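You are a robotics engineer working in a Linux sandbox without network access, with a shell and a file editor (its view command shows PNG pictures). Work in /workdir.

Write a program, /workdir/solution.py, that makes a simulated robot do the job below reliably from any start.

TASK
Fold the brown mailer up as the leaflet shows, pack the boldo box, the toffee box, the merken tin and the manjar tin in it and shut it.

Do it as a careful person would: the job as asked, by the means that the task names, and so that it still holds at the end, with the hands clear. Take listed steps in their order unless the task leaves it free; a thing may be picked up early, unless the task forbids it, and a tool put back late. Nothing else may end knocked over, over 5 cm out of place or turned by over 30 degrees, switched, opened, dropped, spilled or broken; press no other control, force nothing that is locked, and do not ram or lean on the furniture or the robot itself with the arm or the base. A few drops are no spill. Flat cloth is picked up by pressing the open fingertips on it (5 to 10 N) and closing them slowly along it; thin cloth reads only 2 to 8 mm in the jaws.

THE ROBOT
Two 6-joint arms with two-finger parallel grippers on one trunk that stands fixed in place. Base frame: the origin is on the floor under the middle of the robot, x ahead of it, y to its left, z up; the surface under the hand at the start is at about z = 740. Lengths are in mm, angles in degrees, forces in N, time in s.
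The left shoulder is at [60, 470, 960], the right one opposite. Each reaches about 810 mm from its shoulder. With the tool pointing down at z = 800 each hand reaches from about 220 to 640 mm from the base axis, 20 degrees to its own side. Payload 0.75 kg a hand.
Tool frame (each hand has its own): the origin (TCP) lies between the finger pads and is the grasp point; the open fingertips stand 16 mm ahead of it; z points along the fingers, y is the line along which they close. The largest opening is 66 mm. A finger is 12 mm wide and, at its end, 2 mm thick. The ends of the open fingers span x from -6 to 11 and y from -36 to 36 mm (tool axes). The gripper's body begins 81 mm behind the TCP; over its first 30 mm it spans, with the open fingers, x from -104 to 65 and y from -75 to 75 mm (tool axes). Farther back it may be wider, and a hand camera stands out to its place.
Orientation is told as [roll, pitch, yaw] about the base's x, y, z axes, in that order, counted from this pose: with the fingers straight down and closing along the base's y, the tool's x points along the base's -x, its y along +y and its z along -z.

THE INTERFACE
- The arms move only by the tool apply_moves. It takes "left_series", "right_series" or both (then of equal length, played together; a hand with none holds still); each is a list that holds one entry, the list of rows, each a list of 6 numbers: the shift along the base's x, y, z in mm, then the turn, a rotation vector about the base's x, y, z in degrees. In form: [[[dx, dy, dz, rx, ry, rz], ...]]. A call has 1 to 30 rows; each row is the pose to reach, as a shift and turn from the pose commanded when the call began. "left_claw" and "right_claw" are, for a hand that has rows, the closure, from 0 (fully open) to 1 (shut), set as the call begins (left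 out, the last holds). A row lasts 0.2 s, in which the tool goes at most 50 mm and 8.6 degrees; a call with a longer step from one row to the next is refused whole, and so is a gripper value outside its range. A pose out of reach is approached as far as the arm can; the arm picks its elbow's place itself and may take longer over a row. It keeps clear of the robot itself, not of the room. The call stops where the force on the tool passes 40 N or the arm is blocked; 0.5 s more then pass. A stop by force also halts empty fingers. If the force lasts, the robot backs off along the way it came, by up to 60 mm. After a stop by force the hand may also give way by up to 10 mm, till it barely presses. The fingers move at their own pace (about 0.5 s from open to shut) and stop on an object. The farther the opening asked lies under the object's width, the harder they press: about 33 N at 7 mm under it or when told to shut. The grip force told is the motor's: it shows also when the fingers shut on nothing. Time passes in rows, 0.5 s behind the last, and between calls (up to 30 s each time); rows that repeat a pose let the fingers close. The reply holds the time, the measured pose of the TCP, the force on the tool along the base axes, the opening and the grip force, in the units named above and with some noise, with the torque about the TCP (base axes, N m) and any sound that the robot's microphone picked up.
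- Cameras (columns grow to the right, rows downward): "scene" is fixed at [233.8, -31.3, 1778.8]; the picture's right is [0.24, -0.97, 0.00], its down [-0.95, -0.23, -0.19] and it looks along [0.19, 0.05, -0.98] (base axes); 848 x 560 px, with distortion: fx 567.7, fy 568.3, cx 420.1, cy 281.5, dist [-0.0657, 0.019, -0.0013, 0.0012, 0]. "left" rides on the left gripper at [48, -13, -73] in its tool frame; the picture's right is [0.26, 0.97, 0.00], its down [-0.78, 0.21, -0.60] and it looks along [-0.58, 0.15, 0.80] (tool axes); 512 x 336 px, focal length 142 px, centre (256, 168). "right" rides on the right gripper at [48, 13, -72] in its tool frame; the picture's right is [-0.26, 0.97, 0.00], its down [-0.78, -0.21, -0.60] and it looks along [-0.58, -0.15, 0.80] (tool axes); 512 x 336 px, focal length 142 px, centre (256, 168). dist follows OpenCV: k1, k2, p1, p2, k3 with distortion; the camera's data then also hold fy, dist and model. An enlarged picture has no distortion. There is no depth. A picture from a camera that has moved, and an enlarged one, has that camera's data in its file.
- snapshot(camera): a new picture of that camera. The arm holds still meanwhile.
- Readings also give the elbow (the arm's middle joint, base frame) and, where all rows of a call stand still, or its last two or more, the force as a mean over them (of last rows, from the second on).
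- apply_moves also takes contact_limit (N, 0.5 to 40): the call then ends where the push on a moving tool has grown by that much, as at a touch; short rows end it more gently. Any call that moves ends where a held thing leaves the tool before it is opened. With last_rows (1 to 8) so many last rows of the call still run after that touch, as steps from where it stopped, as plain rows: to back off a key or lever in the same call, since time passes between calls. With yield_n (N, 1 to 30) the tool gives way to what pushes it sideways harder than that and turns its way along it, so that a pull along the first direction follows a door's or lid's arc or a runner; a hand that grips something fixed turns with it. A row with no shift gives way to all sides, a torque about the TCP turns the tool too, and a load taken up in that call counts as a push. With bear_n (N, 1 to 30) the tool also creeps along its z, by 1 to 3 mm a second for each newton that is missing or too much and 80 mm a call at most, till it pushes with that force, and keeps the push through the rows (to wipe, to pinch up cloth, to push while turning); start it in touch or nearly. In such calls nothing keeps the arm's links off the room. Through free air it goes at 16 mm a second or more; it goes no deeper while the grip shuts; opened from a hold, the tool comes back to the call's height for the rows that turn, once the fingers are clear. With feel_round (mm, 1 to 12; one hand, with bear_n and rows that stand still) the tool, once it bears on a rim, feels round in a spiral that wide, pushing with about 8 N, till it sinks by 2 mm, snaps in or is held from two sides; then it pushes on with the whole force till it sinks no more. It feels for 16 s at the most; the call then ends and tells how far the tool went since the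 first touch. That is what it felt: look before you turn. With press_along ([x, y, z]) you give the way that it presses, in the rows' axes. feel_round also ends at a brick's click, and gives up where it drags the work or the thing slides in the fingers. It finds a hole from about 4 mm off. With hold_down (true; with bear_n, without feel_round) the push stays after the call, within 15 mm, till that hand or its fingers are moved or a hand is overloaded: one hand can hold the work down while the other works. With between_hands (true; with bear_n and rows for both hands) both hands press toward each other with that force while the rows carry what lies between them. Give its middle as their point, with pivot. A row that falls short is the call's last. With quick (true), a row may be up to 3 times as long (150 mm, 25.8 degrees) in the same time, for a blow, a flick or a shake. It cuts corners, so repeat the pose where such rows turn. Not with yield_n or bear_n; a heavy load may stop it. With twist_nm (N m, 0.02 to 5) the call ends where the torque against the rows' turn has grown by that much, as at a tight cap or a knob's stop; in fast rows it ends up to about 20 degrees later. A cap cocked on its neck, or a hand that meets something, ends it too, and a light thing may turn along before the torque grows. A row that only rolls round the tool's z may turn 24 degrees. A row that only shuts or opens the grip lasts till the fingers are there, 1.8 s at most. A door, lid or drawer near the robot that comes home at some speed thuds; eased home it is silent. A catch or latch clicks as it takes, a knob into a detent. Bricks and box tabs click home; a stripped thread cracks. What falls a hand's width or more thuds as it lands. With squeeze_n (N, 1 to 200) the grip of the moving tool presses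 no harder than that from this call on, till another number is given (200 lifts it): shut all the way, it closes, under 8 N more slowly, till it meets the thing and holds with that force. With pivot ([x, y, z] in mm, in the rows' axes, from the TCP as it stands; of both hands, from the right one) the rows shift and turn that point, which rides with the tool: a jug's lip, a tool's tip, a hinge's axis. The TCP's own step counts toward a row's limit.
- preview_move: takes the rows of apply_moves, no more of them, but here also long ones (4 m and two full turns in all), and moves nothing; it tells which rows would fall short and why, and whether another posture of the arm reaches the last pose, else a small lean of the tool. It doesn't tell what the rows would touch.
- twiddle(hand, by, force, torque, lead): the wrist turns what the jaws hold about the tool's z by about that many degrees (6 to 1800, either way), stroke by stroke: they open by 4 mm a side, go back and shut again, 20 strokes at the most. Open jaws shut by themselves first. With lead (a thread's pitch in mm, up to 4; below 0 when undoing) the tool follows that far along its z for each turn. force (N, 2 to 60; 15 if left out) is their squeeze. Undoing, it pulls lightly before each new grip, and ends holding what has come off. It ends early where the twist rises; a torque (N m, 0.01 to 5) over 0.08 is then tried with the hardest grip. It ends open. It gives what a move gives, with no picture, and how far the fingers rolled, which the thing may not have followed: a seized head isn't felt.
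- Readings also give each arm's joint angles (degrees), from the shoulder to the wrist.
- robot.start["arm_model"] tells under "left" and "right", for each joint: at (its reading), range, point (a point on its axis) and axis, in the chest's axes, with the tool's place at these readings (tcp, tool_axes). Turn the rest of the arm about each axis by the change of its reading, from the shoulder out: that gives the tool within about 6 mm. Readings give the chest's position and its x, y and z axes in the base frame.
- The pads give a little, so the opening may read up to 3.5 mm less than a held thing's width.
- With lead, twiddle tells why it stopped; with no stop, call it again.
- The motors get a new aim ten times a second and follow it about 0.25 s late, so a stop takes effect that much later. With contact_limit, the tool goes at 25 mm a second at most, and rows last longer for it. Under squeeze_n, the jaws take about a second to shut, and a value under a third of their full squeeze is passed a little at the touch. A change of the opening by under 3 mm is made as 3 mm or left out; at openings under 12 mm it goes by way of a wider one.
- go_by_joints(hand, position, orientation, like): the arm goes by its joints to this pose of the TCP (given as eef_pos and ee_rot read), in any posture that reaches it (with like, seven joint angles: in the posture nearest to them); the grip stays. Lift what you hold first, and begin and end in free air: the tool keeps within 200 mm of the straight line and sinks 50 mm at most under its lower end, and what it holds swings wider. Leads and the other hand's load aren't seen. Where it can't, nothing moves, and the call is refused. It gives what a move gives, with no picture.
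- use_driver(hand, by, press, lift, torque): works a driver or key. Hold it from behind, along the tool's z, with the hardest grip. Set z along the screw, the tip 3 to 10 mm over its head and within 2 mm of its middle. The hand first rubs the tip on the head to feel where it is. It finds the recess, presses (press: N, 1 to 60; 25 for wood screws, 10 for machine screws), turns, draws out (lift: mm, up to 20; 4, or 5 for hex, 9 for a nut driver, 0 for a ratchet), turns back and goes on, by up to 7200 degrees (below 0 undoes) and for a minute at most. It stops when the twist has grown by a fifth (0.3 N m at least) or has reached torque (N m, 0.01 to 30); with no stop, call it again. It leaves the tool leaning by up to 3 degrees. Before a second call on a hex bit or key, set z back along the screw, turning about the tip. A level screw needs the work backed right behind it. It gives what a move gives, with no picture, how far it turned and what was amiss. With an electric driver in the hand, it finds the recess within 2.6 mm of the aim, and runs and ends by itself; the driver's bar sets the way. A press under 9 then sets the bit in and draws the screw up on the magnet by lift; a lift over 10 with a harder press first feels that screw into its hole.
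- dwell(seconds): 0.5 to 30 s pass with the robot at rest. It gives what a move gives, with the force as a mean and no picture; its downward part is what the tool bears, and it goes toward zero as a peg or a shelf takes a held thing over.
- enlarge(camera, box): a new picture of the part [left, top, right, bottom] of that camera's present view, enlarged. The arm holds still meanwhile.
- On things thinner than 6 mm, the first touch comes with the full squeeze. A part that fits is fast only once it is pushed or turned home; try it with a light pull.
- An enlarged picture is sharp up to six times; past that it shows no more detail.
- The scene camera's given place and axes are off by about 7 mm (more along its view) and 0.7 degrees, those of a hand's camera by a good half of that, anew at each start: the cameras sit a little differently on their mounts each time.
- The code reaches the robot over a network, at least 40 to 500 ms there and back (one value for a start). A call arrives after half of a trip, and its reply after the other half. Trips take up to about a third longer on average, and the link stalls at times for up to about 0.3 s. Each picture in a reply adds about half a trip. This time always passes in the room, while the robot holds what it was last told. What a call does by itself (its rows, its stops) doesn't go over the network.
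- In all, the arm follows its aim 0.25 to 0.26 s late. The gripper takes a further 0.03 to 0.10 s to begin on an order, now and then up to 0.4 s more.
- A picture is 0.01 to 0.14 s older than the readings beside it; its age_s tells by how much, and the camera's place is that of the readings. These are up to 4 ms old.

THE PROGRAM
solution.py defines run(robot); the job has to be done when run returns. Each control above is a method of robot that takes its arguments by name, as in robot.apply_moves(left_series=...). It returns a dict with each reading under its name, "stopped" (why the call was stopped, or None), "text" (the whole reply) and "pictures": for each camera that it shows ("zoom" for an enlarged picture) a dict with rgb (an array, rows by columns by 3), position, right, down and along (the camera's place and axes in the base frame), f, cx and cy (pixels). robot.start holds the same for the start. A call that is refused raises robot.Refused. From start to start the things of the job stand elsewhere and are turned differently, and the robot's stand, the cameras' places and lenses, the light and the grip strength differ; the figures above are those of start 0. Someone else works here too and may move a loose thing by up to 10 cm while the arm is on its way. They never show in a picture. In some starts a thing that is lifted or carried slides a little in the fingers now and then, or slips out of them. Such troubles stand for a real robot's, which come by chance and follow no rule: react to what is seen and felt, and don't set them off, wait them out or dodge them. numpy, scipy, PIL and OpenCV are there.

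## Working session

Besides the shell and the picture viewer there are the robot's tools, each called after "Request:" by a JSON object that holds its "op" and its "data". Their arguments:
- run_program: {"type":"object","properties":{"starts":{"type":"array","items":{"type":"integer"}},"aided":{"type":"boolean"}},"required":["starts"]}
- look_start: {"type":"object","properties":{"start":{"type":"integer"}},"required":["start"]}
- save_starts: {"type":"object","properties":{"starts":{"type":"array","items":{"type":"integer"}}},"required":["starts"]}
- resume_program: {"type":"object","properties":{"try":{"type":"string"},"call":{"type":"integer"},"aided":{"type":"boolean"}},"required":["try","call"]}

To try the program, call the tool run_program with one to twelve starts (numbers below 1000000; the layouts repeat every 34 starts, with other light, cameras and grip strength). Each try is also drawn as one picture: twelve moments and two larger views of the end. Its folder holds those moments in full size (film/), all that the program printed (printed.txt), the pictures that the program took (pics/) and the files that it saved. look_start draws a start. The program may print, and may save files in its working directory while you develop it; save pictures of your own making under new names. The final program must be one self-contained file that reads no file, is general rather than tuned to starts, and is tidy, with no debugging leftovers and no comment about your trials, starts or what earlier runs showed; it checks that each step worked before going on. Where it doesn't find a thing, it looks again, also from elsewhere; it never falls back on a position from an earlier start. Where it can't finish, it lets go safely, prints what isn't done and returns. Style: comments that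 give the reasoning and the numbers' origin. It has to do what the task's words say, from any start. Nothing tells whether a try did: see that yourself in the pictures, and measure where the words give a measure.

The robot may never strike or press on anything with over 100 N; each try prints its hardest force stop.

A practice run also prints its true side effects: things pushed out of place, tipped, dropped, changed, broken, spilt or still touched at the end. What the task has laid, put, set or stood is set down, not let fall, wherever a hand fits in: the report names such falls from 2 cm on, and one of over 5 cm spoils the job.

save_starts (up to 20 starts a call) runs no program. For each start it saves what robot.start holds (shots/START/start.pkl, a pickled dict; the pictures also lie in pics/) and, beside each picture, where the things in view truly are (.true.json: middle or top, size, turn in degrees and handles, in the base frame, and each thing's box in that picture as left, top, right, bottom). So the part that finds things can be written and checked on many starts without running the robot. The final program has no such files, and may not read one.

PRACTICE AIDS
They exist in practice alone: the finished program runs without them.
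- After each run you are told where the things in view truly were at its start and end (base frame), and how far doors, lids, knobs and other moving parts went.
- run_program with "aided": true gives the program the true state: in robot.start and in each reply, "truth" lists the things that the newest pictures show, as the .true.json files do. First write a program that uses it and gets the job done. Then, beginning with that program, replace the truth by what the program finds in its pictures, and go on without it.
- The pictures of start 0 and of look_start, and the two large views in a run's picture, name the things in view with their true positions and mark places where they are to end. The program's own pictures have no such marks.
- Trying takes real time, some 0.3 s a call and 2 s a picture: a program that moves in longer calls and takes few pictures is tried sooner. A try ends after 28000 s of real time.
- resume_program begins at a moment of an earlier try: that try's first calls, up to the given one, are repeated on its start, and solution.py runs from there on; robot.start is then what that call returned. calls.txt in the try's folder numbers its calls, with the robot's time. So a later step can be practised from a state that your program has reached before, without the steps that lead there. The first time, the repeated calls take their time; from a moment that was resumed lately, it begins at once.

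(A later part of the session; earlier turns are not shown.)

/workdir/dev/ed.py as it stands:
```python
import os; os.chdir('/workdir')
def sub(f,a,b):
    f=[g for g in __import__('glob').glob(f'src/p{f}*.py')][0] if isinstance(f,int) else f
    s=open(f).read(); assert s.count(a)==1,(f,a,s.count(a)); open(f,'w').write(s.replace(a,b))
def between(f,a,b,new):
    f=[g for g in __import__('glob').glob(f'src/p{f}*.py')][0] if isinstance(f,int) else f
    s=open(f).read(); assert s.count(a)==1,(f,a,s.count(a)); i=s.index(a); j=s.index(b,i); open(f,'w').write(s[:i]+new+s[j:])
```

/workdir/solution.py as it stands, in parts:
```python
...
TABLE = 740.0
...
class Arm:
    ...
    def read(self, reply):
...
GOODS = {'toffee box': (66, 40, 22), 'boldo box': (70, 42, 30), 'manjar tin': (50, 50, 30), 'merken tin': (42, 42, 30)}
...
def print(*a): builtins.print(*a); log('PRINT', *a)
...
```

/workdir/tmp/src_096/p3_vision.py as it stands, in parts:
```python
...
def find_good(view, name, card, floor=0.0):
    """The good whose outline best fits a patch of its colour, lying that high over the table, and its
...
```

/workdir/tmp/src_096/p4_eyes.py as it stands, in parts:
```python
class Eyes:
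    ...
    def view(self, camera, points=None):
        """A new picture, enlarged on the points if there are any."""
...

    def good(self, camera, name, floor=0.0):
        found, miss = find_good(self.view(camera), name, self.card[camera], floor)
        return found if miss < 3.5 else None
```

```bash
cd /workdir; cat src/p3_vision.py
```

```text
# ---------------------------------------------------------------- pictures

def redness(rgb):
    """Card is about 0.15 on this scale; the table and the robot are near or under 0."""
    return (rgb[..., 0] - rgb[..., 2]) / (rgb.sum(-1) + 20)


def nudged(pose, x):
    """A camera pose shifted by x[:3] and turned by x[3:] about a point 80 mm ahead of it."""
    place, axes = pose
    pivot, turn = place + 80 * axes[:, 2], rot(x[3:])
    return pivot + turn @ (place - pivot) + x[:3], turn @ axes


class View:
    """A picture, and where its camera was."""

    def __init__(self, picture, pose=None):
        self.rgb = cv2.GaussianBlur(np.float32(picture['rgb']), (0, 0), 0.6)
        self.pose = pose or given_pose(picture)
        self.focal = vec(picture['f'], picture.get('fy', picture['f']))
        self.centre = vec(picture['cx'], picture['cy']) - 0.5
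        self.dist = picture.get('dist')

    def pixels(self, points, pose=None):
        place, axes = pose or self.pose
        d = (points - place) @ axes
        p = d[..., :2] / np.maximum(d[..., 2:], 1)
        if self.dist is not None:
            k1, k2, p1, p2, _ = self.dist
            r2 = (p * p).sum(-1, keepdims=True)
            p = p * (1 + k1 * r2 + k2 * r2 * r2 + 2 * p @ vec(p2, p1)[:, None]) + r2 * vec(p2, p1)
        return self.centre + self.focal * p

    def inside(self, pixels, margin=2):
        return ((pixels > margin) & (pixels < vec(*self.rgb.shape[1::-1]) - 1 - margin)).all(-1)

    def sample(self, image, pixels):
        """The image's values at the pixels (rows by columns by 2); 0 outside it."""
        return cv2.remap(image, np.float32(np.clip(pixels, -9, 9999)), None, cv2.INTER_LINEAR)

    def from_above(self, height, step):
        """The level plane at that height over the table, as a picture of x from 100 to 800 mm
        and y from -620 to 620 mm, with its points."""
        x, y = np.meshgrid(np.arange(100, 800, step), np.arange(-620, 620, step), indexing='ij')
        points = np.stack([x, y, np.full(x.shape, TABLE + height)], -1)
        return self.sample(self.rgb, self.pixels(points)), points

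    def learn_card(self, mailer):
        """Take the card's colour from where it is expected, and mask the robot, which is dark and grey."""
        points, inward, _ = mailer.outline(self.pose[0]).transpose(1, 0, 2)
        colours = self.sample(self.rgb, self.pixels(points + 12 * (inward - points))[None])[0]
        colours = colours[colours.sum(1) > 150]
        if len(colours) < 20:
            raise Failed('the mailer is out of view')
        self.card = np.median(colours[redness(colours) >= np.median(redness(colours))], 0)
        dark = (self.rgb.sum(2) < 0.5 * self.card.sum()) & (redness(self.rgb) < 0.45 * redness(self.card))
        dark = cv2.morphologyEx(np.uint8(dark), cv2.MORPH_OPEN, np.ones((7, 7)))      # slits are thinner
        self.free = np.float32(1 - cv2.dilate(dark, np.ones((7, 7))))
        self.cardness = np.float32(np.clip(redness(self.rgb) / redness(self.card), 0, 1) - 0.5) * self.free
        self.coarse = cv2.resize(self.cardness, None, fx=0.25, fy=0.25, interpolation=cv2.INTER_AREA)

    def covered(self, mailer):
        """How much card, less how much of other things, the mailer's silhouette covers (mm2)."""
        mask = np.zeros(self.coarse.shape, np.uint8)
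        for corners in np.split(self.pixels(mailer.corners()), CORNER_SPLITS):
            cv2.fillPoly(mask, [np.int32(2 * corners.clip(-5000, 5000) - 3)], 1, shift=3)
        return 2 * self.coarse[mask > 0].sum() * (4 * np.linalg.norm(vec(380, 0, TABLE) - self.pose[0]) / self.focal[0]) ** 2

    def edged(self, mailer):
        """For each rim point that should show, how clearly an edge lies there (0 to 1)."""
        edges = mailer.outline(self.pose[0])[mailer.shows(self.pose[0])]
        clear = self.across(edges, 1.5)[3]
        return clear.max(1)[~np.isnan(clear).any(1) & self.inside(self.pixels(edges[:, 0]), 6)]

    def across(self, edges, reach, pose=None):
        """Look across edges (as Mailer.outline gives them), reach mm either way. Returns their pixels
        and outward normals, the offsets tried, and how clearly card ends at each (0 to 1; nan if unseen)."""
        pixels, inward, along = self.pixels(edges, pose).transpose(1, 0, 2)
        along = (along - pixels) / (np.linalg.norm(along - pixels, axis=1, keepdims=True) + 1e-9)
        normals = along[:, ::-1] * (1, -1)
        normals *= np.sign((normals * (pixels - inward)).sum(1, keepdims=True))
        reach = max(2.5, reach * self.focal[0] / np.median(np.linalg.norm(edges[:, 0] - self.pose[0], axis=1)))
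        spacing = max(0.5, reach / 10)
        offsets = spacing * np.arange(-round(reach / spacing) - 3, round(reach / spacing) + 4)
        line = pixels[:, None] + offsets[:, None] * normals[:, None]
        colours = sum(self.sample(self.rgb, line + k * spacing * along[:, None]) for k in (-2, 0, 2)) / 3
        near, far = colours[:, 1:-5] + colours[:, 2:-4], colours[:, 4:-2] + colours[:, 5:-1]
        change = (near - far) / (near + far).sum(2, keepdims=True).clip(400)
        contrast = np.hypot(2 * change.sum(2), 8 * (change[..., 0] - change[..., 2]))
        is_card = np.clip(2.5 * redness(colours[:, :-6]) / max(0.05, redness(self.card)) - 0.6, 0, 1)
        seen = self.sample(self.free, line[:, 3:-3]) > 0.9
        return pixels, normals, offsets[3:-3], np.where(seen, is_card * contrast / (contrast + 0.25), np.nan)

    def match(self, thing, reach, pose):
        """The thing's rim points whose edge is found, the pixels where, and the edges' normals."""
        edges = thing.outline(pose[0])
        chosen = np.flatnonzero(thing.shows(pose[0]) & self.inside(self.pixels(edges[:, 0], pose)))
        if not len(chosen):
            return chosen, np.zeros((0, 2)), np.zeros((0, 2))
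        pixels, normals, offsets, clear = self.across(edges[chosen], reach, pose)
        clear, rows = np.nan_to_num(clear), np.arange(len(chosen))
        best = np.argmax(clear * (1 - 0.4 * (offsets / offsets[-1]) ** 2), 1).clip(1, len(offsets) - 2)
        before, peak, after = (clear[rows, best + k] for k in (-1, 0, 1))
        offset = offsets[best] + (offsets[1] - offsets[0]) * (after - before) / (2 * (2 * peak - before - after) + 1e-6)
        found = (peak > 0.2) & (peak >= np.maximum(before, after)) & (np.minimum(before, after) > 0)
        return chosen[found], (pixels + offset[:, None] * normals)[found], normals[found]


def fit(views, model, x, prior, spread, reaches):
    """Fit x so that the edges of model(x), a thing and the views' camera poses, lie on those in the
    views, looking less far from round to round. Returns x, its spread and the count of edges met."""
    for reach in reaches:
        thing, poses = model(x)
        matches = [view.match(thing, reach, pose) for view, pose in zip(views, poses)]

        def misses(x):
            thing, poses = model(x)
            return np.concatenate([((view.pixels(thing.outline(pose[0])[chosen, 0], pose) - pixels) * normals).sum(1)
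                                   for view, pose, (chosen, pixels, normals) in zip(views, poses, matches)])

        x, left = refine(misses, x, prior, spread, (max(0.7, 0.3 * reach),) * 2)
    return x, left, int((np.abs(misses(x)) < 1).sum())


def place_camera(view, blank, doubt):
    """The view's camera pose from the flat blank's outline and the
    count of edges met. A coarse search over turns of up to doubt degrees comes first."""
    view.learn_card(blank)
    points, inward, _ = blank.outline(view.pose[0])[blank.shows(view.pose[0])].transpose(1, 0, 2)
    band = np.array([points + k * (inward - points) for k in (12, 5, -5, -12)])
    x = np.zeros(6)
    for size in (doubt, doubt / 3):
        tries = [x + np.r_[0, 0, 0, view.pose[1] @ vec(a, b, c) * size / 4]
                 for a in range(-4, 5) for b in range(-4, 5) for c in (-3, 0, 3)]
        x = max(tries, key=lambda x: vec(1, 1, -1, -1) @ view.sample(view.cardness, view.pixels(band, nudged(view.pose, x))).sum(1))
    x, _, count = fit([view], lambda x: (blank, [nudged(view.pose, x)]), x, np.zeros(6),
                         doubt * vec(1.5, 1.5, 1.5, 0.6, 0.6, 0.6), (12, 8, 5, 3, 2))
    return nudged(view.pose, x), count


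def find_blank(view):
    """The flat blank in a view of the table, or None: its shape is tried at all places and turns
    on the parts of the table's plane that are redder than the table, then its outline is fitted."""
    rgb, points = view.from_above(CARD, 4)
    middle = np.s_[25:115, 50:-50]
    lit = rgb.sum(2) > 0.5 * np.percentile(rgb[middle].sum(2), 70)       # the dark robot may hide card or table
    table, card = np.percentile(redness(rgb[middle][lit[middle]]), (20, 88))      # the blank covers 30% of the middle
    red = np.clip((redness(rgb) - table) / max(card - table, 0.1) - 0.6, -0.3, 0.3)
    shape = np.float32(PANEL_MAP[2::4, 2::4] >= 0)
    shape = shape - cv2.dilate(shape, np.ones((9, 9))) / 2       # card inside, none in a border round it
    image = cv2.copyMakeBorder(np.float32(red * lit), 75, 75, 75, 75, cv2.BORDER_CONSTANT, value=0)
    best = (-np.inf,)
    for yaw in range(-180, 180, 3):
        turned = cv2.warpAffine(shape, cv2.getRotationMatrix2D((74.5, 74.5), yaw, 1), shape.shape)
        _, score, _, (column, row) = cv2.minMaxLoc(cv2.matchTemplate(image, turned, cv2.TM_CCORR)[:-1, :-1])
        best = max(best, (score, row, column, yaw))
    if best[0] <= 0:
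        return None
    (place, axes), start = view.pose, np.r_[points[best[1], best[2], :2], best[3], 0]

    def model(x):       # the camera's distance is the least sure of its data
        return Mailer((*x[:2], TABLE), x[2]), [(place + x[3] * axes[:, 2], axes)]

    view.learn_card(model(start)[0])
    x, _, count = fit([view], model, start, start, vec(20, 20, 5, 20), (12, 12, 8, 5, 3))
    blank, (view.pose,) = model(x)
    return blank if count > 60 else None


def read_mailer(views, before, expected):
    """The mailer in the views, and the share of its rim that is found there. The search begins both
    from how it was before and from the folds that are expected now. Silhouettes place it roughly,
    edges decide between folds that cover the same, and a fit of all the edges finishes."""
    def covered(m):
        return sum(view.covered(m) for view in views)

    def clearest(tries):
        areas = np.array([covered(m) for m in tries])
        close = [(area / 60 + sum((view.edged(m) - 0.3).sum() for view in views), k)
                 for k, (m, area) in enumerate(zip(tries, areas)) if area > areas.max() - 900]
        return tries[max(close)[1]]

    def slid(m, steps):
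        for step in steps:
            m = max([m.moved(*shift) for shift in np.r_[np.zeros((1, 3)), np.eye(3), -np.eye(3)] * step * (1, 1, 0.4)], key=covered)
        return m

    def swung(m, name, step):
        return [m] + [m.but({name: angle}) for angle in range(0, {'lid': 93, 'tuck': 117}.get(name, 150), step)]

    def searched(m):
        m = slid(m, (24, 24, 12, 12, 12, 6, 6, 6, 3, 3, 3))
        for name in loose:
            m = max(swung(m, name, 5), key=lambda k: covered(k) - 3 * abs(k.folds[name] - m.folds[name]))
        return slid(m, (6, 3, 3, 1.5, 1.5, 1.5))

    for view in views:
        view.learn_card(before)
    # The strip over the inner wall is too narrow to tell its two creases apart. An upright lid is easily bent.
    loose = [name for name in expected if 'inner' not in name]
    if before.folds['back'] > 60 and 'lid' not in loose:
        loose.append('lid')
    starts = [before.but(expected)] + [before] * bool(expected)
    if expected.get('lid', 0) > HALF_SHUT['lid']:
        starts.append(before.but(HALF_SHUT))
    m = clearest([searched(m) for m in starts])
    for name in loose:
        m = clearest(swung(m, name, 4))

    def model(x):
        return Mailer((*x[:2], TABLE), x[2], dict(zip(m.folds, x[3:]))), [nudged(view.pose, d) for view, d in zip(views, x[3 + len(m.folds):].reshape(-1, 6))]

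    # The calibrated cameras are good to about 0.7 mm and 0.1 degrees.
    x = np.r_[m.origin[:2], m.yaw, list(m.folds.values()), np.zeros(6 * len(views))]
    spread = np.r_[5, 5, 2, [1 if 'inner' in name else 5 if name in expected else 3 for name in m.folds], ([0.7] * 3 + [0.1] * 3) * len(views)]
    m, poses = model(fit(views, model, x, x, spread, (6, 4, 2.5, 2))[0])
    for view, pose in zip(views, poses):
        view.pose = pose
    return m, np.mean(np.concatenate([view.edged(m) for view in views]) > 0.25)


def colours(view, card):
    """For each good, the pixels that have its colour, and under 'tins' those of either tin. The card's
    colour in the same camera takes the cast out; 1.23, 1.02, 0.75 is the card against the grey table."""
    rgb = view.rgb / card * (1.23, 1.02, 0.75)
    r, g, b = (rgb / (rgb.sum(2, keepdims=True) + 0.12)).transpose(2, 0, 1)
    warm, green = r - b, g - (r + b) / 2
    # Overexposure turns the yellow paler and greener.
    red, yellow = (warm > 0.12) & (green < -0.045), (warm > np.maximum(0.12, 0.24 - 1.3 * green)) & (green > 0.02)
    return {'toffee box': warm < -0.11, 'boldo box': (green > 0.055) & (warm < 0.12), 'manjar tin': yellow,
            'merken tin': red, 'tins': red | yellow | (warm > 0.25)}


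def areas_inside(view, mailer, card):
    """How much of each good's colour (mm2) shows over the box's floor, at the height of the goods' tops."""
    u, v = np.meshgrid(np.arange(-FRONT, FRONT), np.arange(-WING, WING))
    pixels = view.pixels(mailer.at(0, 0, 30) + np.stack([u, v, 0 * u], -1) @ rot(Z, mailer.yaw).T)
    return {name: view.sample(np.float32(mask), pixels).sum() for name, mask in colours(view, card).items()}


def coloured_patches(view, name, card):
    """The pixels of each patch that has the good's colour."""
    masks = colours(view, card)
    own, red = masks[name], masks['merken tin']
    mask = masks['tins'] if 'tin' in name else own      # the red tin has a golden rim
    mask = cv2.morphologyEx(np.uint8(mask), cv2.MORPH_OPEN, np.ones((2, 2)))
    for bridge in (5, 10):      # a white label, up to 15 mm wide, parts the colour
        gap = 2 * int(view.focal[0] / (view.pose[0][2] - TABLE - 30) * bridge) + 1
        count, labels, sizes, _ = cv2.connectedComponentsWithStats(cv2.dilate(mask, np.ones((gap, gap))))
        for label in np.argsort(-sizes[1:, 4])[:12] + 1:
            patch = (labels == label) & (mask > 0)
            if patch.sum() > 40 and own[patch].mean() > 0.3 and (name != 'manjar tin' or red[patch].mean() < 0.15):
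                yield cv2.convexHull(cv2.findNonZero(np.uint8(patch)))[:, 0] - 0.5


def outline_misses(view, good, patch):
    """By how many pixels the good's picture reaches farther than the patch, in 24 directions. A standing
    tin's side is often too dark to show its colour, so a miss within the side counts for less."""
    angles = np.radians(np.arange(0, 360, 15))
    directions = np.array([np.cos(angles), np.sin(angles)])
    reach = view.pixels(good.points()) @ directions - (patch @ directions).max(0)
    whole = reach.max(0)
    return 0.6 * np.clip(0, reach[1::2].max(0), whole) + 0.4 * whole if good.round else whole


def find_good(view, name, card, floor=0.0):
    """The good whose outline best fits a patch of its colour, lying that high over the table, and its
    mean miss in mm (5 at most)."""
    best = (None, 5.0)
    place, axes = view.pose
    for patch in coloured_patches(view, name, card):
        ray = axes @ np.r_[((patch.min(0) + patch.max(0)) / 2 - view.centre) / view.focal, 1]
        depth = (TABLE + floor + 15 - place[2]) / min(ray[2], -1e-3)
        spot, noise = (place + depth * ray)[:2], view.focal[0] / depth
        if not (150 < spot[0] < 800 and abs(spot[1]) < 600):
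            continue
        for order in ((0, 1, 2), (0, 2, 1)):
            def good(x):
                return Good(name, (*x[:2], TABLE + floor + GOODS[name][order[2]] / 2), x[2], order)

            def misses(x):
                return outline_misses(view, good(x), patch) / noise

            x = min((np.r_[spot, yaw] for yaw in range(0, 180, 15)), key=lambda x: np.abs(misses(x)).sum())
            x = refine(misses, x, x, vec(30, 30, 20), (10, 5, 2, 1.5))[0]
            miss = np.abs(misses(x)).clip(0, 8).mean() + 0.8 * (order[2] != 2)       # tumbling is the rarer case
            best = min(best, (good(x), miss), key=lambda found: found[1])
    return best
```

```bash
cd /workdir/dev && python3 - <<'E'
exec(open('/workdir/dev/ed.py').read())
sub(4,"def good(self, camera, name, floor=0.0):\n        found, miss = find_good(self.view(camera), name, self.card[camera], floor)","def good(self, camera, name):\n        found, miss = find_good(self.view(camera), name, self.card[camera])")
sub(3,'''def find_good(view, name, card, floor=0.0):
    """The good whose outline best fits a patch of its colour, lying that high over the table, and its
    mean miss in mm (5 at most)."""''','''def find_good(view, name, card):
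    """The good on the table whose outline best fits a patch of its colour, and its mean miss in mm (5 at most)."""''')
sub(3,"(TABLE + floor + 15 - place[2])","(TABLE + 15 - place[2])")
sub(3,"TABLE + floor + GOODS","TABLE + GOODS")
E
grep -n "floor" ../src/p3_vision.py ../src/p4_eyes.py; python3 mk.py TRUST=True >/dev/null; timeout 500 python3 dry.py 3 | tail -5; cd /workdir; cat src/p*.py > solution.py; python3 -c "import solution"; head -20 solution.py; rm -rf tmp/src_098; cp -r src tmp/src_098; cat dev/mk.py
```

```text
../src/p3_vision.py:237:    """How much of each good's colour (mm2) shows over the box's floor, at the height of the goods' tops."""
   end_wall/raise_wall:1358 l {'base': 0, 'base x': 0, 'base z': 0}
   end_wall/raise_wall:1359 l {'base': -1, 'base x': -1, 'base z': -29}
   end_wall/raise_wall:1360 l {'base': 4, 'base x': 4, 'base z': -34}
   push_ear/sweep:1378 r {'base': 5, 'base x': 5, 'base z': 2}
   bend_tuck:1575 l {'base': -5, 'base x': -40, 'base z': -9}
import re

import cv2
import numpy as np
from scipy.ndimage import map_coordinates
from scipy.spatial.transform import Rotation

X, Y, Z = np.eye(3)
DOWN = np.diag([-1.0, 1, -1])       # tool axes with the fingers straight down, closing along y
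TIP = np.array([2.5, 0, 16.0])      # midway between the fingertips, in tool axes
TABLE = 740.0
OPEN = 66.0
HANDS = ('left', 'right')
SIDE = {'left': 1, 'right': -1}
HAND = {1: 'left', -1: 'right'}
NO_OFFSET = (np.zeros(3), np.eye(3))


class Failed(Exception):
    """A step could not be done; the text says which."""
"""mk.py [key=value ...] [resume=RUN:mark]: builds ../solution.py with the harness"""
import sys,glob,pickle,base64,os
os.chdir('/workdir/dev')
opt=dict(TRUST='False',SNAP='()',STOP='None',LIMIT='2400'); opt.update(a.split('=',1) for a in sys.argv[1:])
res='None'
if 'resume' in opt:
    run,name=opt.pop('resume').split(':'); d=glob.glob(f'../runs/{run}*')[0]; M=pickle.load(open(d+'/marks.pkl','rb')); name=[k for k in M if name in k][0]
    n,b=M[name]; res=repr((n,base64.b64encode(b),name)); print('resume',os.path.basename(d),'call',n,name)
extra=open(opt.pop('with')).read() if 'with' in opt else ''
parts=[open(f).read() for f in sorted(glob.glob('../src/p*.py'))]+[''.join(f'{k} = {v}\n' for k,v in opt.items())+f'RESUME = {res}\n',open('harness.py').read(),extra,open('dog.py').read()]
src='\n'.join(parts); compile(src,'solution.py','exec'); open('../solution.py','w').write(src)
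```

```bash
cd /workdir; grep -n "map_coordinates" src/*.py dev/*.py | head; python3 - <<'E'
import ast,re
s=open('/workdir/solution.py').read()
t=ast.parse(s)
names=set()
for n in ast.walk(t):
    if isinstance(n,(ast.FunctionDef,ast.ClassDef)): names.add(n.name)
    if isinstance(n,ast.Assign):
        for x in n.targets:
            for y in ast.walk(x):
                if isinstance(y,ast.Name): names.add(y.id)
for k in sorted(names):
    if len(re.findall(r'\b'+re.escape(k)+r'\b',s))<2: print('unused',k)
E
ls start0/pics
```

```text
src/p1_base.py:5:from scipy.ndimage import map_coordinates
dev/vis0.py:3:from scipy.ndimage import map_coordinates
dev/vis0.py:23:def samp(im,p): return map_coordinates(im,[p[...,1],p[...,0]],order=1,mode='constant',cval=np.nan)
unused run
000_left.json
000_left.png
000_right.json
000_right.png
000_scene.json
000_scene.png
```

```bash
cd /workdir/dev && python3 - <<'E'
exec(open('/workdir/dev/ed.py').read())
sub(1,"import re\n\nimport cv2\nimport numpy as np\nfrom scipy.ndimage import map_coordinates\n",'''"""Folds the brown mailer as the leaflet shows, packs the two boxes and the two tins in it and shuts it.

The flat blank, whose outline is known, serves to calibrate the cameras and the soft arms. Card springs
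back, so each crease is bent beyond its angle and held there till it has set. After every step the
mailer's place and folds are measured in new pictures, and a step that has not worked is done again.
Lengths are in mm, angles in degrees, forces in N.
"""
import re

import cv2
import numpy as np
''')
E
cd /workdir; cat src/p*.py > solution.py; python3 -c "import solution"; rm -rf tmp/src_098; cp -r src tmp/src_098
```

```text
(no output)
```

Request:
{"op": "run_program", "data": {"starts": [104,105,106,108,109,110,112,113,114,117,120,121], "aided": false}}

```text
start 104: the program ran to its end; ended at 1806 s after 825 calls; force stops 0; side effects: none; picture: runs/098_start104/film.png
truly, at the start (base frame, mm): brown mailer middle [288.0, 151.0, 741.0], turned -107.0 degrees; boldo box middle [510.0, 290.0, 755.0], turned -14.0 degrees; brown mailer inside top [292.0, 150.0, 743.0], turned -107.0 degrees; toffee box middle [547.0, 485.0, 751.0], turned -101.0 degrees; merken tin middle [442.0, -199.0, 755.0], turned 106.0 degrees; manjar tin middle [521.0, -90.0, 755.0], turned -78.0 degrees; brown mailer left wall top middle [337.0, 309.0, 741.0], turned to 0.0 degrees (shut 90.0, open 0.0); brown mailer left inner wall middle [347.0, 340.0, 741.0], turned to 0.0 degrees (shut 90.0, open 0.0); brown mailer left outer wall middle [327.0, 278.0, 741.0], turned to -0.0 degrees (shut 90.0, open 0.0); brown mailer left back ear middle [406.0, 245.0, 741.0], turned to 0.0 degrees (shut 90.0, open 0.0); brown mailer left front ear middle [244.0, 295.0, 741.0], turned to -0.0 degrees (shut 90.0, open 0.0); brown mailer left lid wing middle [485.0, 208.0, 741.0], turned to 0.0 degrees (shut 90.0, open 0.0); brown mailer back wall middle [370.0,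 125.0, 741.0], turned to -0.0 degrees (shut 90.0, open 0.0); brown mailer front wall middle [206.0, 176.0, 741.0], turned to 0.0 degrees (shut 90.0, open 0.0); brown mailer lid middle [451.0, 100.0, 741.0], turned to -0.0 degrees (shut 90.0, open 0.0); brown mailer right inner wall middle [229.0, -38.0, 741.0], turned to 0.0 degrees (shut 90.0, open 0.0)
truly, at the end (base frame, mm): brown mailer middle [401.0, 6.0, 741.0], turned -86.0 degrees; boldo box middle [396.0, 19.0, 758.0], turned -174.0 degrees; brown mailer left wall top middle [393.0, 106.0, 801.0], turned to 83.9 degrees (shut 90.0, open 0.0); brown mailer right wall top middle [408.0, -94.0, 801.0], turned to 81.1 degrees (shut 90.0, open 0.0); brown mailer left lid wing middle [394.0, 97.0, 777.0], turned to 92.5 degrees (shut 90.0, open 0.0); brown mailer left outer wall middle [393.0, 109.0, 771.0], turned to 89.6 degrees (shut 90.0, open 0.0); brown mailer left inner wall middle [393.0, 102.0, 772.0], turned to 95.4 degrees (shut 90.0, open 0.0); brown mailer left front ear middle [361.0, 103.0, 770.0], turned to 89.5 degrees (shut 90.0, open 0.0); brown mailer right front ear middle [376.0, -96.0, 770.0], turned to 89.5 degrees (shut 90.0, open 0.0); brown mailer right outer wall middle [409.0, -97.0, 771.0], turned to 89.6 degrees (shut 90.0, open 0.0); brown mailer right lid wing middle [408.0, -85.0, 777.0], turned to 93.2 degrees (shut 90.0, open 0.0); brown mailer right inner wall middle [408.0, -90.0, 773.0], turned to 98.1 degrees (shut 90.0, open 0.0); brown mailer lid middle [401.0, 6.0, 798.0], turned to 91.1 degrees (shut 90.0, open 0.0); brown mailer front wall middle [344.0, 2.0, 771.0], turned to 89.1 degrees (shut 90.0, open 0.0); brown mailer tuck flap middle [347.0, 2.0, 770.0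], turned to 88.4 degrees (shut 90.0, open 0.0); brown mailer back wall middle [456.0, 10.0, 771.0], turned to 91.3 degrees (shut 90.0, open 0.0)
truly, parts that move: brown mailer left wall top turns from 90 (shut) to 0 (open) degrees: 0 at the start, -0.3 to 135.5 on the way, 83.9 at the end; brown mailer left inner wall turns from 90 (shut) to 0 (open) degrees: 0 at the start, 0 to 105.5 on the way, 95.4 at the end; brown mailer left outer wall turns from 90 (shut) to 0 (open) degrees: -0 at the start, -0.2 to 90 on the way, 89.6 at the end; brown mailer left back ear turns from 90 (shut) to 0 (open) degrees: 0 at the start, -0.4 to 139.7 on the way, 89.5 at the end; brown mailer left front ear turns from 90 (shut) to 0 (open) degrees: -0 at the start, -0.8 to 133.5 on the way, 89.5 at the end; brown mailer left lid wing turns from 90 (shut) to 0 (open) degrees: 0 at the start, 0 to 154.7 on the way, 92.5 at the end; brown mailer back wall turns from 90 (shut) to 0 (open) degrees: -0 at the start, -0 to 136.5 on the way, 91.3 at the end; brown mailer front wall turns from 90 (shut) to 0 (open) degrees: 0 at the start, -0.1 to 137.1 on the way, 89.1 at the end
The mailer is folded, packed and shut.

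start 105: the program ran to its end; ended at 1719 s after 856 calls; force stops 0; side effects: none; picture: runs/098_start105/film.png
truly, at the start (base frame, mm): brown mailer middle [301.0, 95.0, 741.0], turned -109.0 degrees; boldo box middle [537.0, 434.0, 755.0], turned 104.0 degrees; brown mailer inside top [304.0, 94.0, 743.0], turned -109.0 degrees; toffee box middle [406.0, 459.0, 751.0], turned 166.0 degrees; merken tin middle [555.0, -187.0, 755.0], turned 100.0 degrees; manjar tin middle [338.0, -149.0, 755.0], turned 102.0 degrees; brown mailer right outer wall middle [257.0, -31.0, 741.0], turned to -0.0 degrees (shut 90.0, open 0.0); brown mailer left inner wall middle [366.0, 282.0, 741.0], turned to 0.0 degrees (shut 90.0, open 0.0); brown mailer right wall top middle [246.0, -62.0, 741.0], turned to 0.0 degrees (shut 90.0, open 0.0); brown mailer right back ear middle [339.0, -51.0, 741.0], turned to 0.0 degrees (shut 90.0, open 0.0); brown mailer right inner wall middle [235.0, -92.0, 741.0], turned to 0.0 degrees (shut 90.0, open 0.0); brown mailer left wall top middle [356.0, 251.0, 741.0], turned to 0.0 degrees (shut 90.0, open 0.0); brown mailer right front ear middle [179.0, 5.0, 741.0], turned to -0.0 degrees (shut 90.0, open 0.0); brown mailer left outer wall middle [345.0, 220.0, 741.0], turned to -0.0 degrees (shut 90.0, open 0.0); brown mailer left front ear middle [262.0, 241.0, 741.0], turned to -0.0 degrees (shut 90.0, open 0.0); brown mailer back wall middle [382.0, 66.0, 741.0], turned to -0.0 degrees (shut 90.0, open 0.0)
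truly, at the end (base frame, mm): brown mailer middle [393.0, 5.0, 741.0], turned -86.0 degrees; boldo box middle [389.0, 24.0, 758.0], turned 2.0 degrees; brown mailer left wall top middle [386.0, 105.0, 801.0], turned to 82.4 degrees (shut 90.0, open 0.0); brown mailer right wall top middle [400.0, -95.0, 801.0], turned to 81.2 degrees (shut 90.0, open 0.0); brown mailer left lid wing middle [387.0, 97.0, 777.0], turned to 89.0 degrees (shut 90.0, open 0.0); brown mailer left outer wall middle [386.0, 108.0, 771.0], turned to 89.6 degrees (shut 90.0, open 0.0); brown mailer left inner wall middle [387.0, 101.0, 772.0], turned to 96.9 degrees (shut 90.0, open 0.0); brown mailer left front ear middle [354.0, 103.0, 770.0], turned to 89.5 degrees (shut 90.0, open 0.0); brown mailer right lid wing middle [400.0, -87.0, 776.0], turned to 90.2 degrees (shut 90.0, open 0.0); brown mailer right outer wall middle [401.0, -98.0, 771.0], turned to 89.6 degrees (shut 90.0, open 0.0); brown mailer right front ear middle [368.0, -97.0, 770.0], turned to 89.5 degrees (shut 90.0, open 0.0); brown mailer right inner wall middle [400.0, -91.0, 773.0], turned to 98.1 degrees (shut 90.0, open 0.0); brown mailer lid middle [394.0, 5.0, 798.0], turned to 91.1 degrees (shut 90.0, open 0.0); brown mailer back wall middle [449.0, 9.0, 771.0], turned to 91.3 degrees (shut 90.0, open 0.0); brown mailer front wall middle [337.0, 1.0, 771.0], turned to 89.1 degrees (shut 90.0, open 0.0); brown mailer tuck flap middle [340.0, 1.0, 770.0], turned to 88.4 degrees (shut 90.0, open 0.0)
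truly, parts that move: brown mailer right outer wall turns from 90 (shut) to 0 (open) degrees: -0 at the start, -0.1 to 89.9 on the way, 89.6 at the end; brown mailer left inner wall turns from 90 (shut) to 0 (open) degrees: 0 at the start, -2.9 to 109.9 on the way, 96.9 at the end; brown mailer right wall top turns from 90 (shut) to 0 (open) degrees: 0 at the start, -0.7 to 132.6 on the way, 81.2 at the end; brown mailer right back ear turns from 90 (shut) to 0 (open) degrees: 0 at the start, -1.2 to 138.1 on the way, 89.5 at the end; brown mailer right inner wall turns from 90 (shut) to 0 (open) degrees: 0 at the start, -0.8 to 107.1 on the way, 98.1 at the end; brown mailer left wall top turns from 90 (shut) to 0 (open) degrees: 0 at the start, -0.3 to 121.6 on the way, 82.4 at the end; brown mailer right front ear turns from 90 (shut) to 0 (open) degrees: -0 at the start, -1.3 to 132.8 on the way, 89.5 at the end; brown mailer left outer wall turns from 90 (shut) to 0 (open) degrees: -0 at the start, -0.5 to 90.3 on the way, 89.6 at the end
The mailer is folded, packed and shut.

start 106: the program ran to its end; ended at 1779 s after 874 calls; force stops 0; side effects: none; picture: runs/098_start106/film.png
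truly, at the start (base frame, mm): brown mailer middle [304.0, -147.0, 741.0], turned -118.0 degrees; boldo box middle [534.0, 96.0, 755.0], turned 1.0 degrees; brown mailer inside top [308.0, -149.0, 743.0], turned -118.0 degrees; toffee box middle [410.0, 175.0, 751.0], turned 30.0 degrees; merken tin middle [347.0, -405.0, 755.0], turned 161.0 degrees; manjar tin middle [540.0, -354.0, 755.0], turned -169.0 degrees; brown mailer right lid wing middle [403.0, -327.0, 741.0], turned to 0.0 degrees (shut 90.0, open 0.0); brown mailer left wall top middle [381.0, 0.0, 741.0], turned to 0.0 degrees (shut 90.0, open 0.0); brown mailer left inner wall middle [397.0, 29.0, 741.0], turned to 0.0 degrees (shut 90.0, open 0.0); brown mailer left outer wall middle [366.0, -29.0, 741.0], turned to -0.0 degrees (shut 90.0, open 0.0); brown mailer left front ear middle [287.0, 3.0, 741.0], turned to -0.0 degrees (shut 90.0, open 0.0); brown mailer right back ear middle [321.0, -297.0, 741.0], turned to 0.0 degrees (shut 90.0, open 0.0); brown mailer left back ear middle [437.0, -76.0, 741.0], turned to 0.0 degrees (shut 90.0, open 0.0); brown mailer tuck flap middle [527.0, -264.0, 741.0], turned to -0.0 degrees (shut 90.0, open 0.0); brown mailer lid middle [455.0, -226.0, 741.0], turned to -0.0 degrees (shut 90.0, open 0.0); brown mailer front wall middle [228.0, -107.0, 741.0], turned to 0.0 degrees (shut 90.0, open 0.0)
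truly, at the end (base frame, mm): brown mailer middle [389.0, 13.0, 741.0], turned -88.0 degrees; boldo box middle [388.0, 27.0, 758.0], turned 4.0 degrees; brown mailer left wall top middle [385.0, 113.0, 801.0], turned to 84.8 degrees (shut 90.0, open 0.0); brown mailer right wall top middle [394.0, -88.0, 801.0], turned to 81.3 degrees (shut 90.0, open 0.0); brown mailer left lid wing middle [386.0, 103.0, 777.0], turned to 92.7 degrees (shut 90.0, open 0.0); brown mailer left outer wall middle [385.0, 116.0, 771.0], turned to 89.5 degrees (shut 90.0, open 0.0); brown mailer left inner wall middle [385.0, 109.0, 772.0], turned to 94.5 degrees (shut 90.0, open 0.0); brown mailer left front ear middle [353.0, 111.0, 770.0], turned to 89.5 degrees (shut 90.0, open 0.0); brown mailer right outer wall middle [394.0, -91.0, 771.0], turned to 89.6 degrees (shut 90.0, open 0.0); brown mailer right lid wing middle [394.0, -79.0, 776.0], turned to 91.1 degrees (shut 90.0, open 0.0); brown mailer right inner wall middle [393.0, -84.0, 773.0], turned to 97.9 degrees (shut 90.0, open 0.0); brown mailer right front ear middle [362.0, -89.0, 770.0], turned to 89.5 degrees (shut 90.0, open 0.0); brown mailer lid middle [390.0, 13.0, 798.0], turned to 91.1 degrees (shut 90.0, open 0.0); brown mailer back wall middle [445.0, 15.0, 771.0], turned to 91.3 degrees (shut 90.0, open 0.0); brown mailer front wall middle [333.0, 10.0, 771.0], turned to 89.1 degrees (shut 90.0, open 0.0); brown mailer tuck flap middle [336.0, 10.0, 770.0], turned to 88.5 degrees (shut 90.0, open 0.0)
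truly, parts that move: brown mailer right lid wing turns from 90 (shut) to 0 (open) degrees: 0 at the start, 0 to 152.4 on the way, 91.1 at the end; brown mailer left wall top turns from 90 (shut) to 0 (open) degrees: 0 at the start, -0.4 to 138.6 on the way, 84.8 at the end; brown mailer left inner wall turns from 90 (shut) to 0 (open) degrees: 0 at the start, -1.2 to 109 on the way, 94.5 at the end; brown mailer left outer wall turns from 90 (shut) to 0 (open) degrees: -0 at the start, -0.8 to 90 on the way, 89.5 at the end; brown mailer left front ear turns from 90 (shut) to 0 (open) degrees: -0 at the start, -0.7 to 134.2 on the way, 89.5 at the end; brown mailer right back ear turns from 90 (shut) to 0 (open) degrees: 0 at the start, -1.1 to 139 on the way, 89.5 at the end; brown mailer left back ear turns from 90 (shut) to 0 (open) degrees: 0 at the start, -1.9 to 137.6 on the way, 89.5 at the end; brown mailer tuck flap turns from 90 (shut) to 0 (open) degrees: -0 at the start, -1.7 to 118.9 on the way, 88.5 at the end
The mailer is folded, packed and shut.

start 108: the program ran to its end; ended at 1810 s after 843 calls; force stops 0; side effects: none; picture: runs/098_start108/film.png
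truly, at the start (base frame, mm): brown mailer middle [270.0, 22.0, 741.0], turned -77.0 degrees; boldo box middle [429.0, 362.0, 755.0], turned -2.0 degrees; brown mailer inside top [274.0, 23.0, 743.0], turned -77.0 degrees; toffee box middle [470.0, 234.0, 751.0], turned 134.0 degrees; merken tin middle [499.0, -197.0, 755.0], turned 103.0 degrees; manjar tin middle [456.0, -286.0, 755.0], turned 149.0 degrees; brown mailer left back ear middle [324.0, 163.0, 741.0], turned to 0.0 degrees (shut 90.0, open 0.0); brown mailer left lid wing middle [411.0, 171.0, 741.0], turned to 0.0 degrees (shut 90.0, open 0.0); brown mailer left wall top middle [232.0, 183.0, 741.0], turned to 0.0 degrees (shut 90.0, open 0.0); brown mailer left inner wall middle [225.0, 215.0, 741.0], turned to 0.0 degrees (shut 90.0, open 0.0); brown mailer left outer wall middle [240.0, 151.0, 741.0], turned to -0.0 degrees (shut 90.0, open 0.0); brown mailer back wall middle [354.0, 41.0, 741.0], turned to -0.0 degrees (shut 90.0, open 0.0); brown mailer lid middle [436.0, 60.0, 741.0], turned to -0.0 degrees (shut 90.0, open 0.0); brown mailer right outer wall middle [300.0, -108.0, 741.0], turned to -0.0 degrees (shut 90.0, open 0.0); brown mailer right wall top middle [307.0, -140.0, 741.0], turned to 0.0 degrees (shut 90.0, open 0.0); brown mailer left front ear middle [159.0, 124.0, 741.0], turned to -0.0 degrees (shut 90.0, open 0.0)
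truly, at the end (base frame, mm): brown mailer middle [400.0, 3.0, 741.0], turned -87.0 degrees; boldo box middle [397.0, 20.0, 758.0], turned -177.0 degrees; brown mailer left wall top middle [395.0, 103.0, 801.0], turned to 90.1 degrees (shut 90.0, open 0.0); brown mailer right wall top middle [406.0, -97.0, 801.0], turned to 81.7 degrees (shut 90.0, open 0.0); brown mailer left lid wing middle [395.0, 94.0, 777.0], turned to 90.5 degrees (shut 90.0, open 0.0); brown mailer left outer wall middle [394.0, 106.0, 771.0], turned to 89.5 degrees (shut 90.0, open 0.0); brown mailer right outer wall middle [406.0, -101.0, 771.0], turned to 89.6 degrees (shut 90.0, open 0.0); brown mailer right lid wing middle [406.0, -88.0, 777.0], turned to 92.7 degrees (shut 90.0, open 0.0); brown mailer left inner wall middle [395.0, 99.0, 772.0], turned to 89.3 degrees (shut 90.0, open 0.0); brown mailer right front ear middle [374.0, -99.0, 770.0], turned to 89.5 degrees (shut 90.0, open 0.0); brown mailer right inner wall middle [405.0, -94.0, 772.0], turned to 97.5 degrees (shut 90.0, open 0.0); brown mailer left front ear middle [363.0, 101.0, 770.0], turned to 89.5 degrees (shut 90.0, open 0.0); brown mailer lid middle [400.0, 3.0, 798.0], turned to 91.1 degrees (shut 90.0, open 0.0); brown mailer front wall middle [343.0, -1.0, 771.0], turned to 89.1 degrees (shut 90.0, open 0.0); brown mailer tuck flap middle [346.0, 0.0, 770.0], turned to 88.4 degrees (shut 90.0, open 0.0); brown mailer back wall middle [456.0, 6.0, 771.0], turned to 91.3 degrees (shut 90.0, open 0.0)
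truly, parts that move: brown mailer left back ear turns from 90 (shut) to 0 (open) degrees: 0 at the start, -0.7 to 135.2 on the way, 89.5 at the end; brown mailer left lid wing turns from 90 (shut) to 0 (open) degrees: 0 at the start, 0 to 151.5 on the way, 90.5 at the end; brown mailer left wall top turns from 90 (shut) to 0 (open) degrees: 0 at the start, -0.3 to 136.4 on the way, 90.1 at the end; brown mailer left inner wall turns from 90 (shut) to 0 (open) degrees: 0 at the start, 0 to 95.9 on the way, 89.3 at the end; brown mailer left outer wall turns from 90 (shut) to 0 (open) degrees: -0 at the start, -0.9 to 90.4 on the way, 89.5 at the end; brown mailer back wall turns from 90 (shut) to 0 (open) degrees: -0 at the start, -0 to 136.5 on the way, 91.3 at the end; brown mailer lid turns from 90 (shut) to 0 (open) degrees: -0 at the start, -1.9 to 91.1 on the way, 91.1 at the end; brown mailer right outer wall turns from 90 (shut) to 0 (open) degrees: -0 at the start, -0 to 89.9 on the way, 89.6 at the end
The mailer is folded, packed and shut.

start 109: the program ran to its end; ended at 1884 s after 886 calls; force stops 0; side effects: none; picture: runs/098_start109/film.png
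truly, at the start (base frame, mm): brown mailer middle [309.0, -96.0, 741.0], turned -87.0 degrees; boldo box middle [482.0, 172.0, 755.0], turned -95.0 degrees; brown mailer inside top [313.0, -96.0, 743.0], turned -87.0 degrees; toffee box middle [318.0, 315.0, 751.0], turned -118.0 degrees; merken tin middle [538.0, -390.0, 755.0], turned -109.0 degrees; manjar tin middle [548.0, -212.0, 755.0], turned -35.0 degrees; brown mailer right back ear middle [400.0, -216.0, 741.0], turned to 0.0 degrees (shut 90.0, open 0.0); brown mailer right lid wing middle [486.0, -201.0, 741.0], turned to 0.0 degrees (shut 90.0, open 0.0); brown mailer right outer wall middle [316.0, -229.0, 741.0], turned to 0.0 degrees (shut 90.0, open 0.0); brown mailer right wall top middle [318.0, -262.0, 741.0], turned to 0.0 degrees (shut 90.0, open 0.0); brown mailer right inner wall middle [319.0, -294.0, 741.0], turned to 0.0 degrees (shut 90.0, open 0.0); brown mailer back wall middle [395.0, -92.0, 741.0], turned to 0.0 degrees (shut 90.0, open 0.0); brown mailer lid middle [480.0, -87.0, 741.0], turned to -0.0 degrees (shut 90.0, open 0.0); brown mailer right front ear middle [231.0, -225.0, 741.0], turned to -0.0 degrees (shut 90.0, open 0.0); brown mailer tuck flap middle [560.0, -83.0, 742.0], turned to 0.0 degrees (shut 90.0, open 0.0); brown mailer left wall top middle [301.0, 70.0, 742.0], turned to -0.0 degrees (shut 90.0, open 0.0)
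truly, at the end (base frame, mm): brown mailer middle [398.0, -4.0, 741.0], turned -88.0 degrees; boldo box middle [396.0, 16.0, 758.0], turned 179.0 degrees; brown mailer right wall top middle [402.0, -104.0, 801.0], turned to 81.2 degrees (shut 90.0, open 0.0); brown mailer left wall top middle [394.0, 96.0, 801.0], turned to 83.2 degrees (shut 90.0, open 0.0); brown mailer right lid wing middle [402.0, -95.0, 776.0], turned to 91.4 degrees (shut 90.0, open 0.0); brown mailer right outer wall middle [402.0, -107.0, 771.0], turned to 89.6 degrees (shut 90.0, open 0.0); brown mailer right inner wall middle [402.0, -100.0, 773.0], turned to 98.1 degrees (shut 90.0, open 0.0); brown mailer right front ear middle [370.0, -105.0, 770.0], turned to 89.5 degrees (shut 90.0, open 0.0); brown mailer left lid wing middle [394.0, 88.0, 777.0], turned to 89.8 degrees (shut 90.0, open 0.0); brown mailer left outer wall middle [394.0, 100.0, 771.0], turned to 89.6 degrees (shut 90.0, open 0.0); brown mailer left inner wall middle [394.0, 92.0, 772.0], turned to 96.0 degrees (shut 90.0, open 0.0); brown mailer left front ear middle [362.0, 95.0, 770.0], turned to 89.5 degrees (shut 90.0, open 0.0); brown mailer lid middle [398.0, -4.0, 798.0], turned to 91.1 degrees (shut 90.0, open 0.0); brown mailer front wall middle [341.0, -6.0, 771.0], turned to 89.1 degrees (shut 90.0, open 0.0); brown mailer tuck flap middle [344.0, -6.0, 770.0], turned to 88.4 degrees (shut 90.0, open 0.0); brown mailer back wall middle [454.0, -2.0, 771.0], turned to 91.3 degrees (shut 90.0, open 0.0)
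truly, parts that move: brown mailer right back ear turns from 90 (shut) to 0 (open) degrees: 0 at the start, -1.2 to 136.6 on the way, 89.5 at the end; brown mailer right lid wing turns from 90 (shut) to 0 (open) degrees: 0 at the start, 0 to 152.8 on the way, 91.4 at the end; brown mailer right outer wall turns from 90 (shut) to 0 (open) degrees: 0 at the start, 0 to 89.9 on the way, 89.6 at the end; brown mailer right wall top turns from 90 (shut) to 0 (open) degrees: 0 at the start, -0.4 to 135.2 on the way, 81.2 at the end; brown mailer right inner wall turns from 90 (shut) to 0 (open) degrees: 0 at the start, -0.5 to 109.7 on the way, 98.1 at the end; brown mailer back wall turns from 90 (shut) to 0 (open) degrees: 0 at the start, 0 to 137.5 on the way, 91.3 at the end; brown mailer lid turns from 90 (shut) to 0 (open) degrees: -0 at the start, -0.8 to 91.1 on the way, 91.1 at the end; brown mailer right front ear turns from 90 (shut) to 0 (open) degrees: -0 at the start, -1.2 to 132.2 on the way, 89.5 at the end
The mailer is folded, packed and shut.

start 110: the program ran to its end; ended at 1723 s after 853 calls; force stops 0; side effects: none; picture: runs/098_start110/film.png
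truly, at the start (base frame, mm): brown mailer middle [261.0, 106.0, 741.0], turned -109.0 degrees; boldo box middle [420.0, 282.0, 755.0], turned -74.0 degrees; brown mailer inside top [264.0, 104.0, 743.0], turned -109.0 degrees; toffee box middle [504.0, 256.0, 751.0], turned 103.0 degrees; merken tin middle [376.0, -177.0, 755.0], turned 17.0 degrees; manjar tin middle [544.0, -110.0, 755.0], turned -55.0 degrees; brown mailer left inner wall middle [326.0, 293.0, 741.0], turned to 0.0 degrees (shut 90.0, open 0.0); brown mailer left wall top middle [315.0, 262.0, 741.0], turned to 0.0 degrees (shut 90.0, open 0.0); brown mailer right back ear middle [299.0, -40.0, 741.0], turned to 0.0 degrees (shut 90.0, open 0.0); brown mailer left back ear middle [382.0, 195.0, 741.0], turned to 0.0 degrees (shut 90.0, open 0.0); brown mailer right outer wall middle [216.0, -20.0, 741.0], turned to -0.0 degrees (shut 90.0, open 0.0); brown mailer right wall top middle [206.0, -51.0, 741.0], turned to 0.0 degrees (shut 90.0, open 0.0); brown mailer left outer wall middle [305.0, 231.0, 741.0], turned to -0.0 degrees (shut 90.0, open 0.0); brown mailer right lid wing middle [384.0, -58.0, 741.0], turned to 0.0 degrees (shut 90.0, open 0.0); brown mailer right inner wall middle [195.0, -81.0, 741.0], turned to 0.0 degrees (shut 90.0, open 0.0); brown mailer left lid wing middle [460.0, 156.0, 741.0], turned to 0.0 degrees (shut 90.0, open 0.0)
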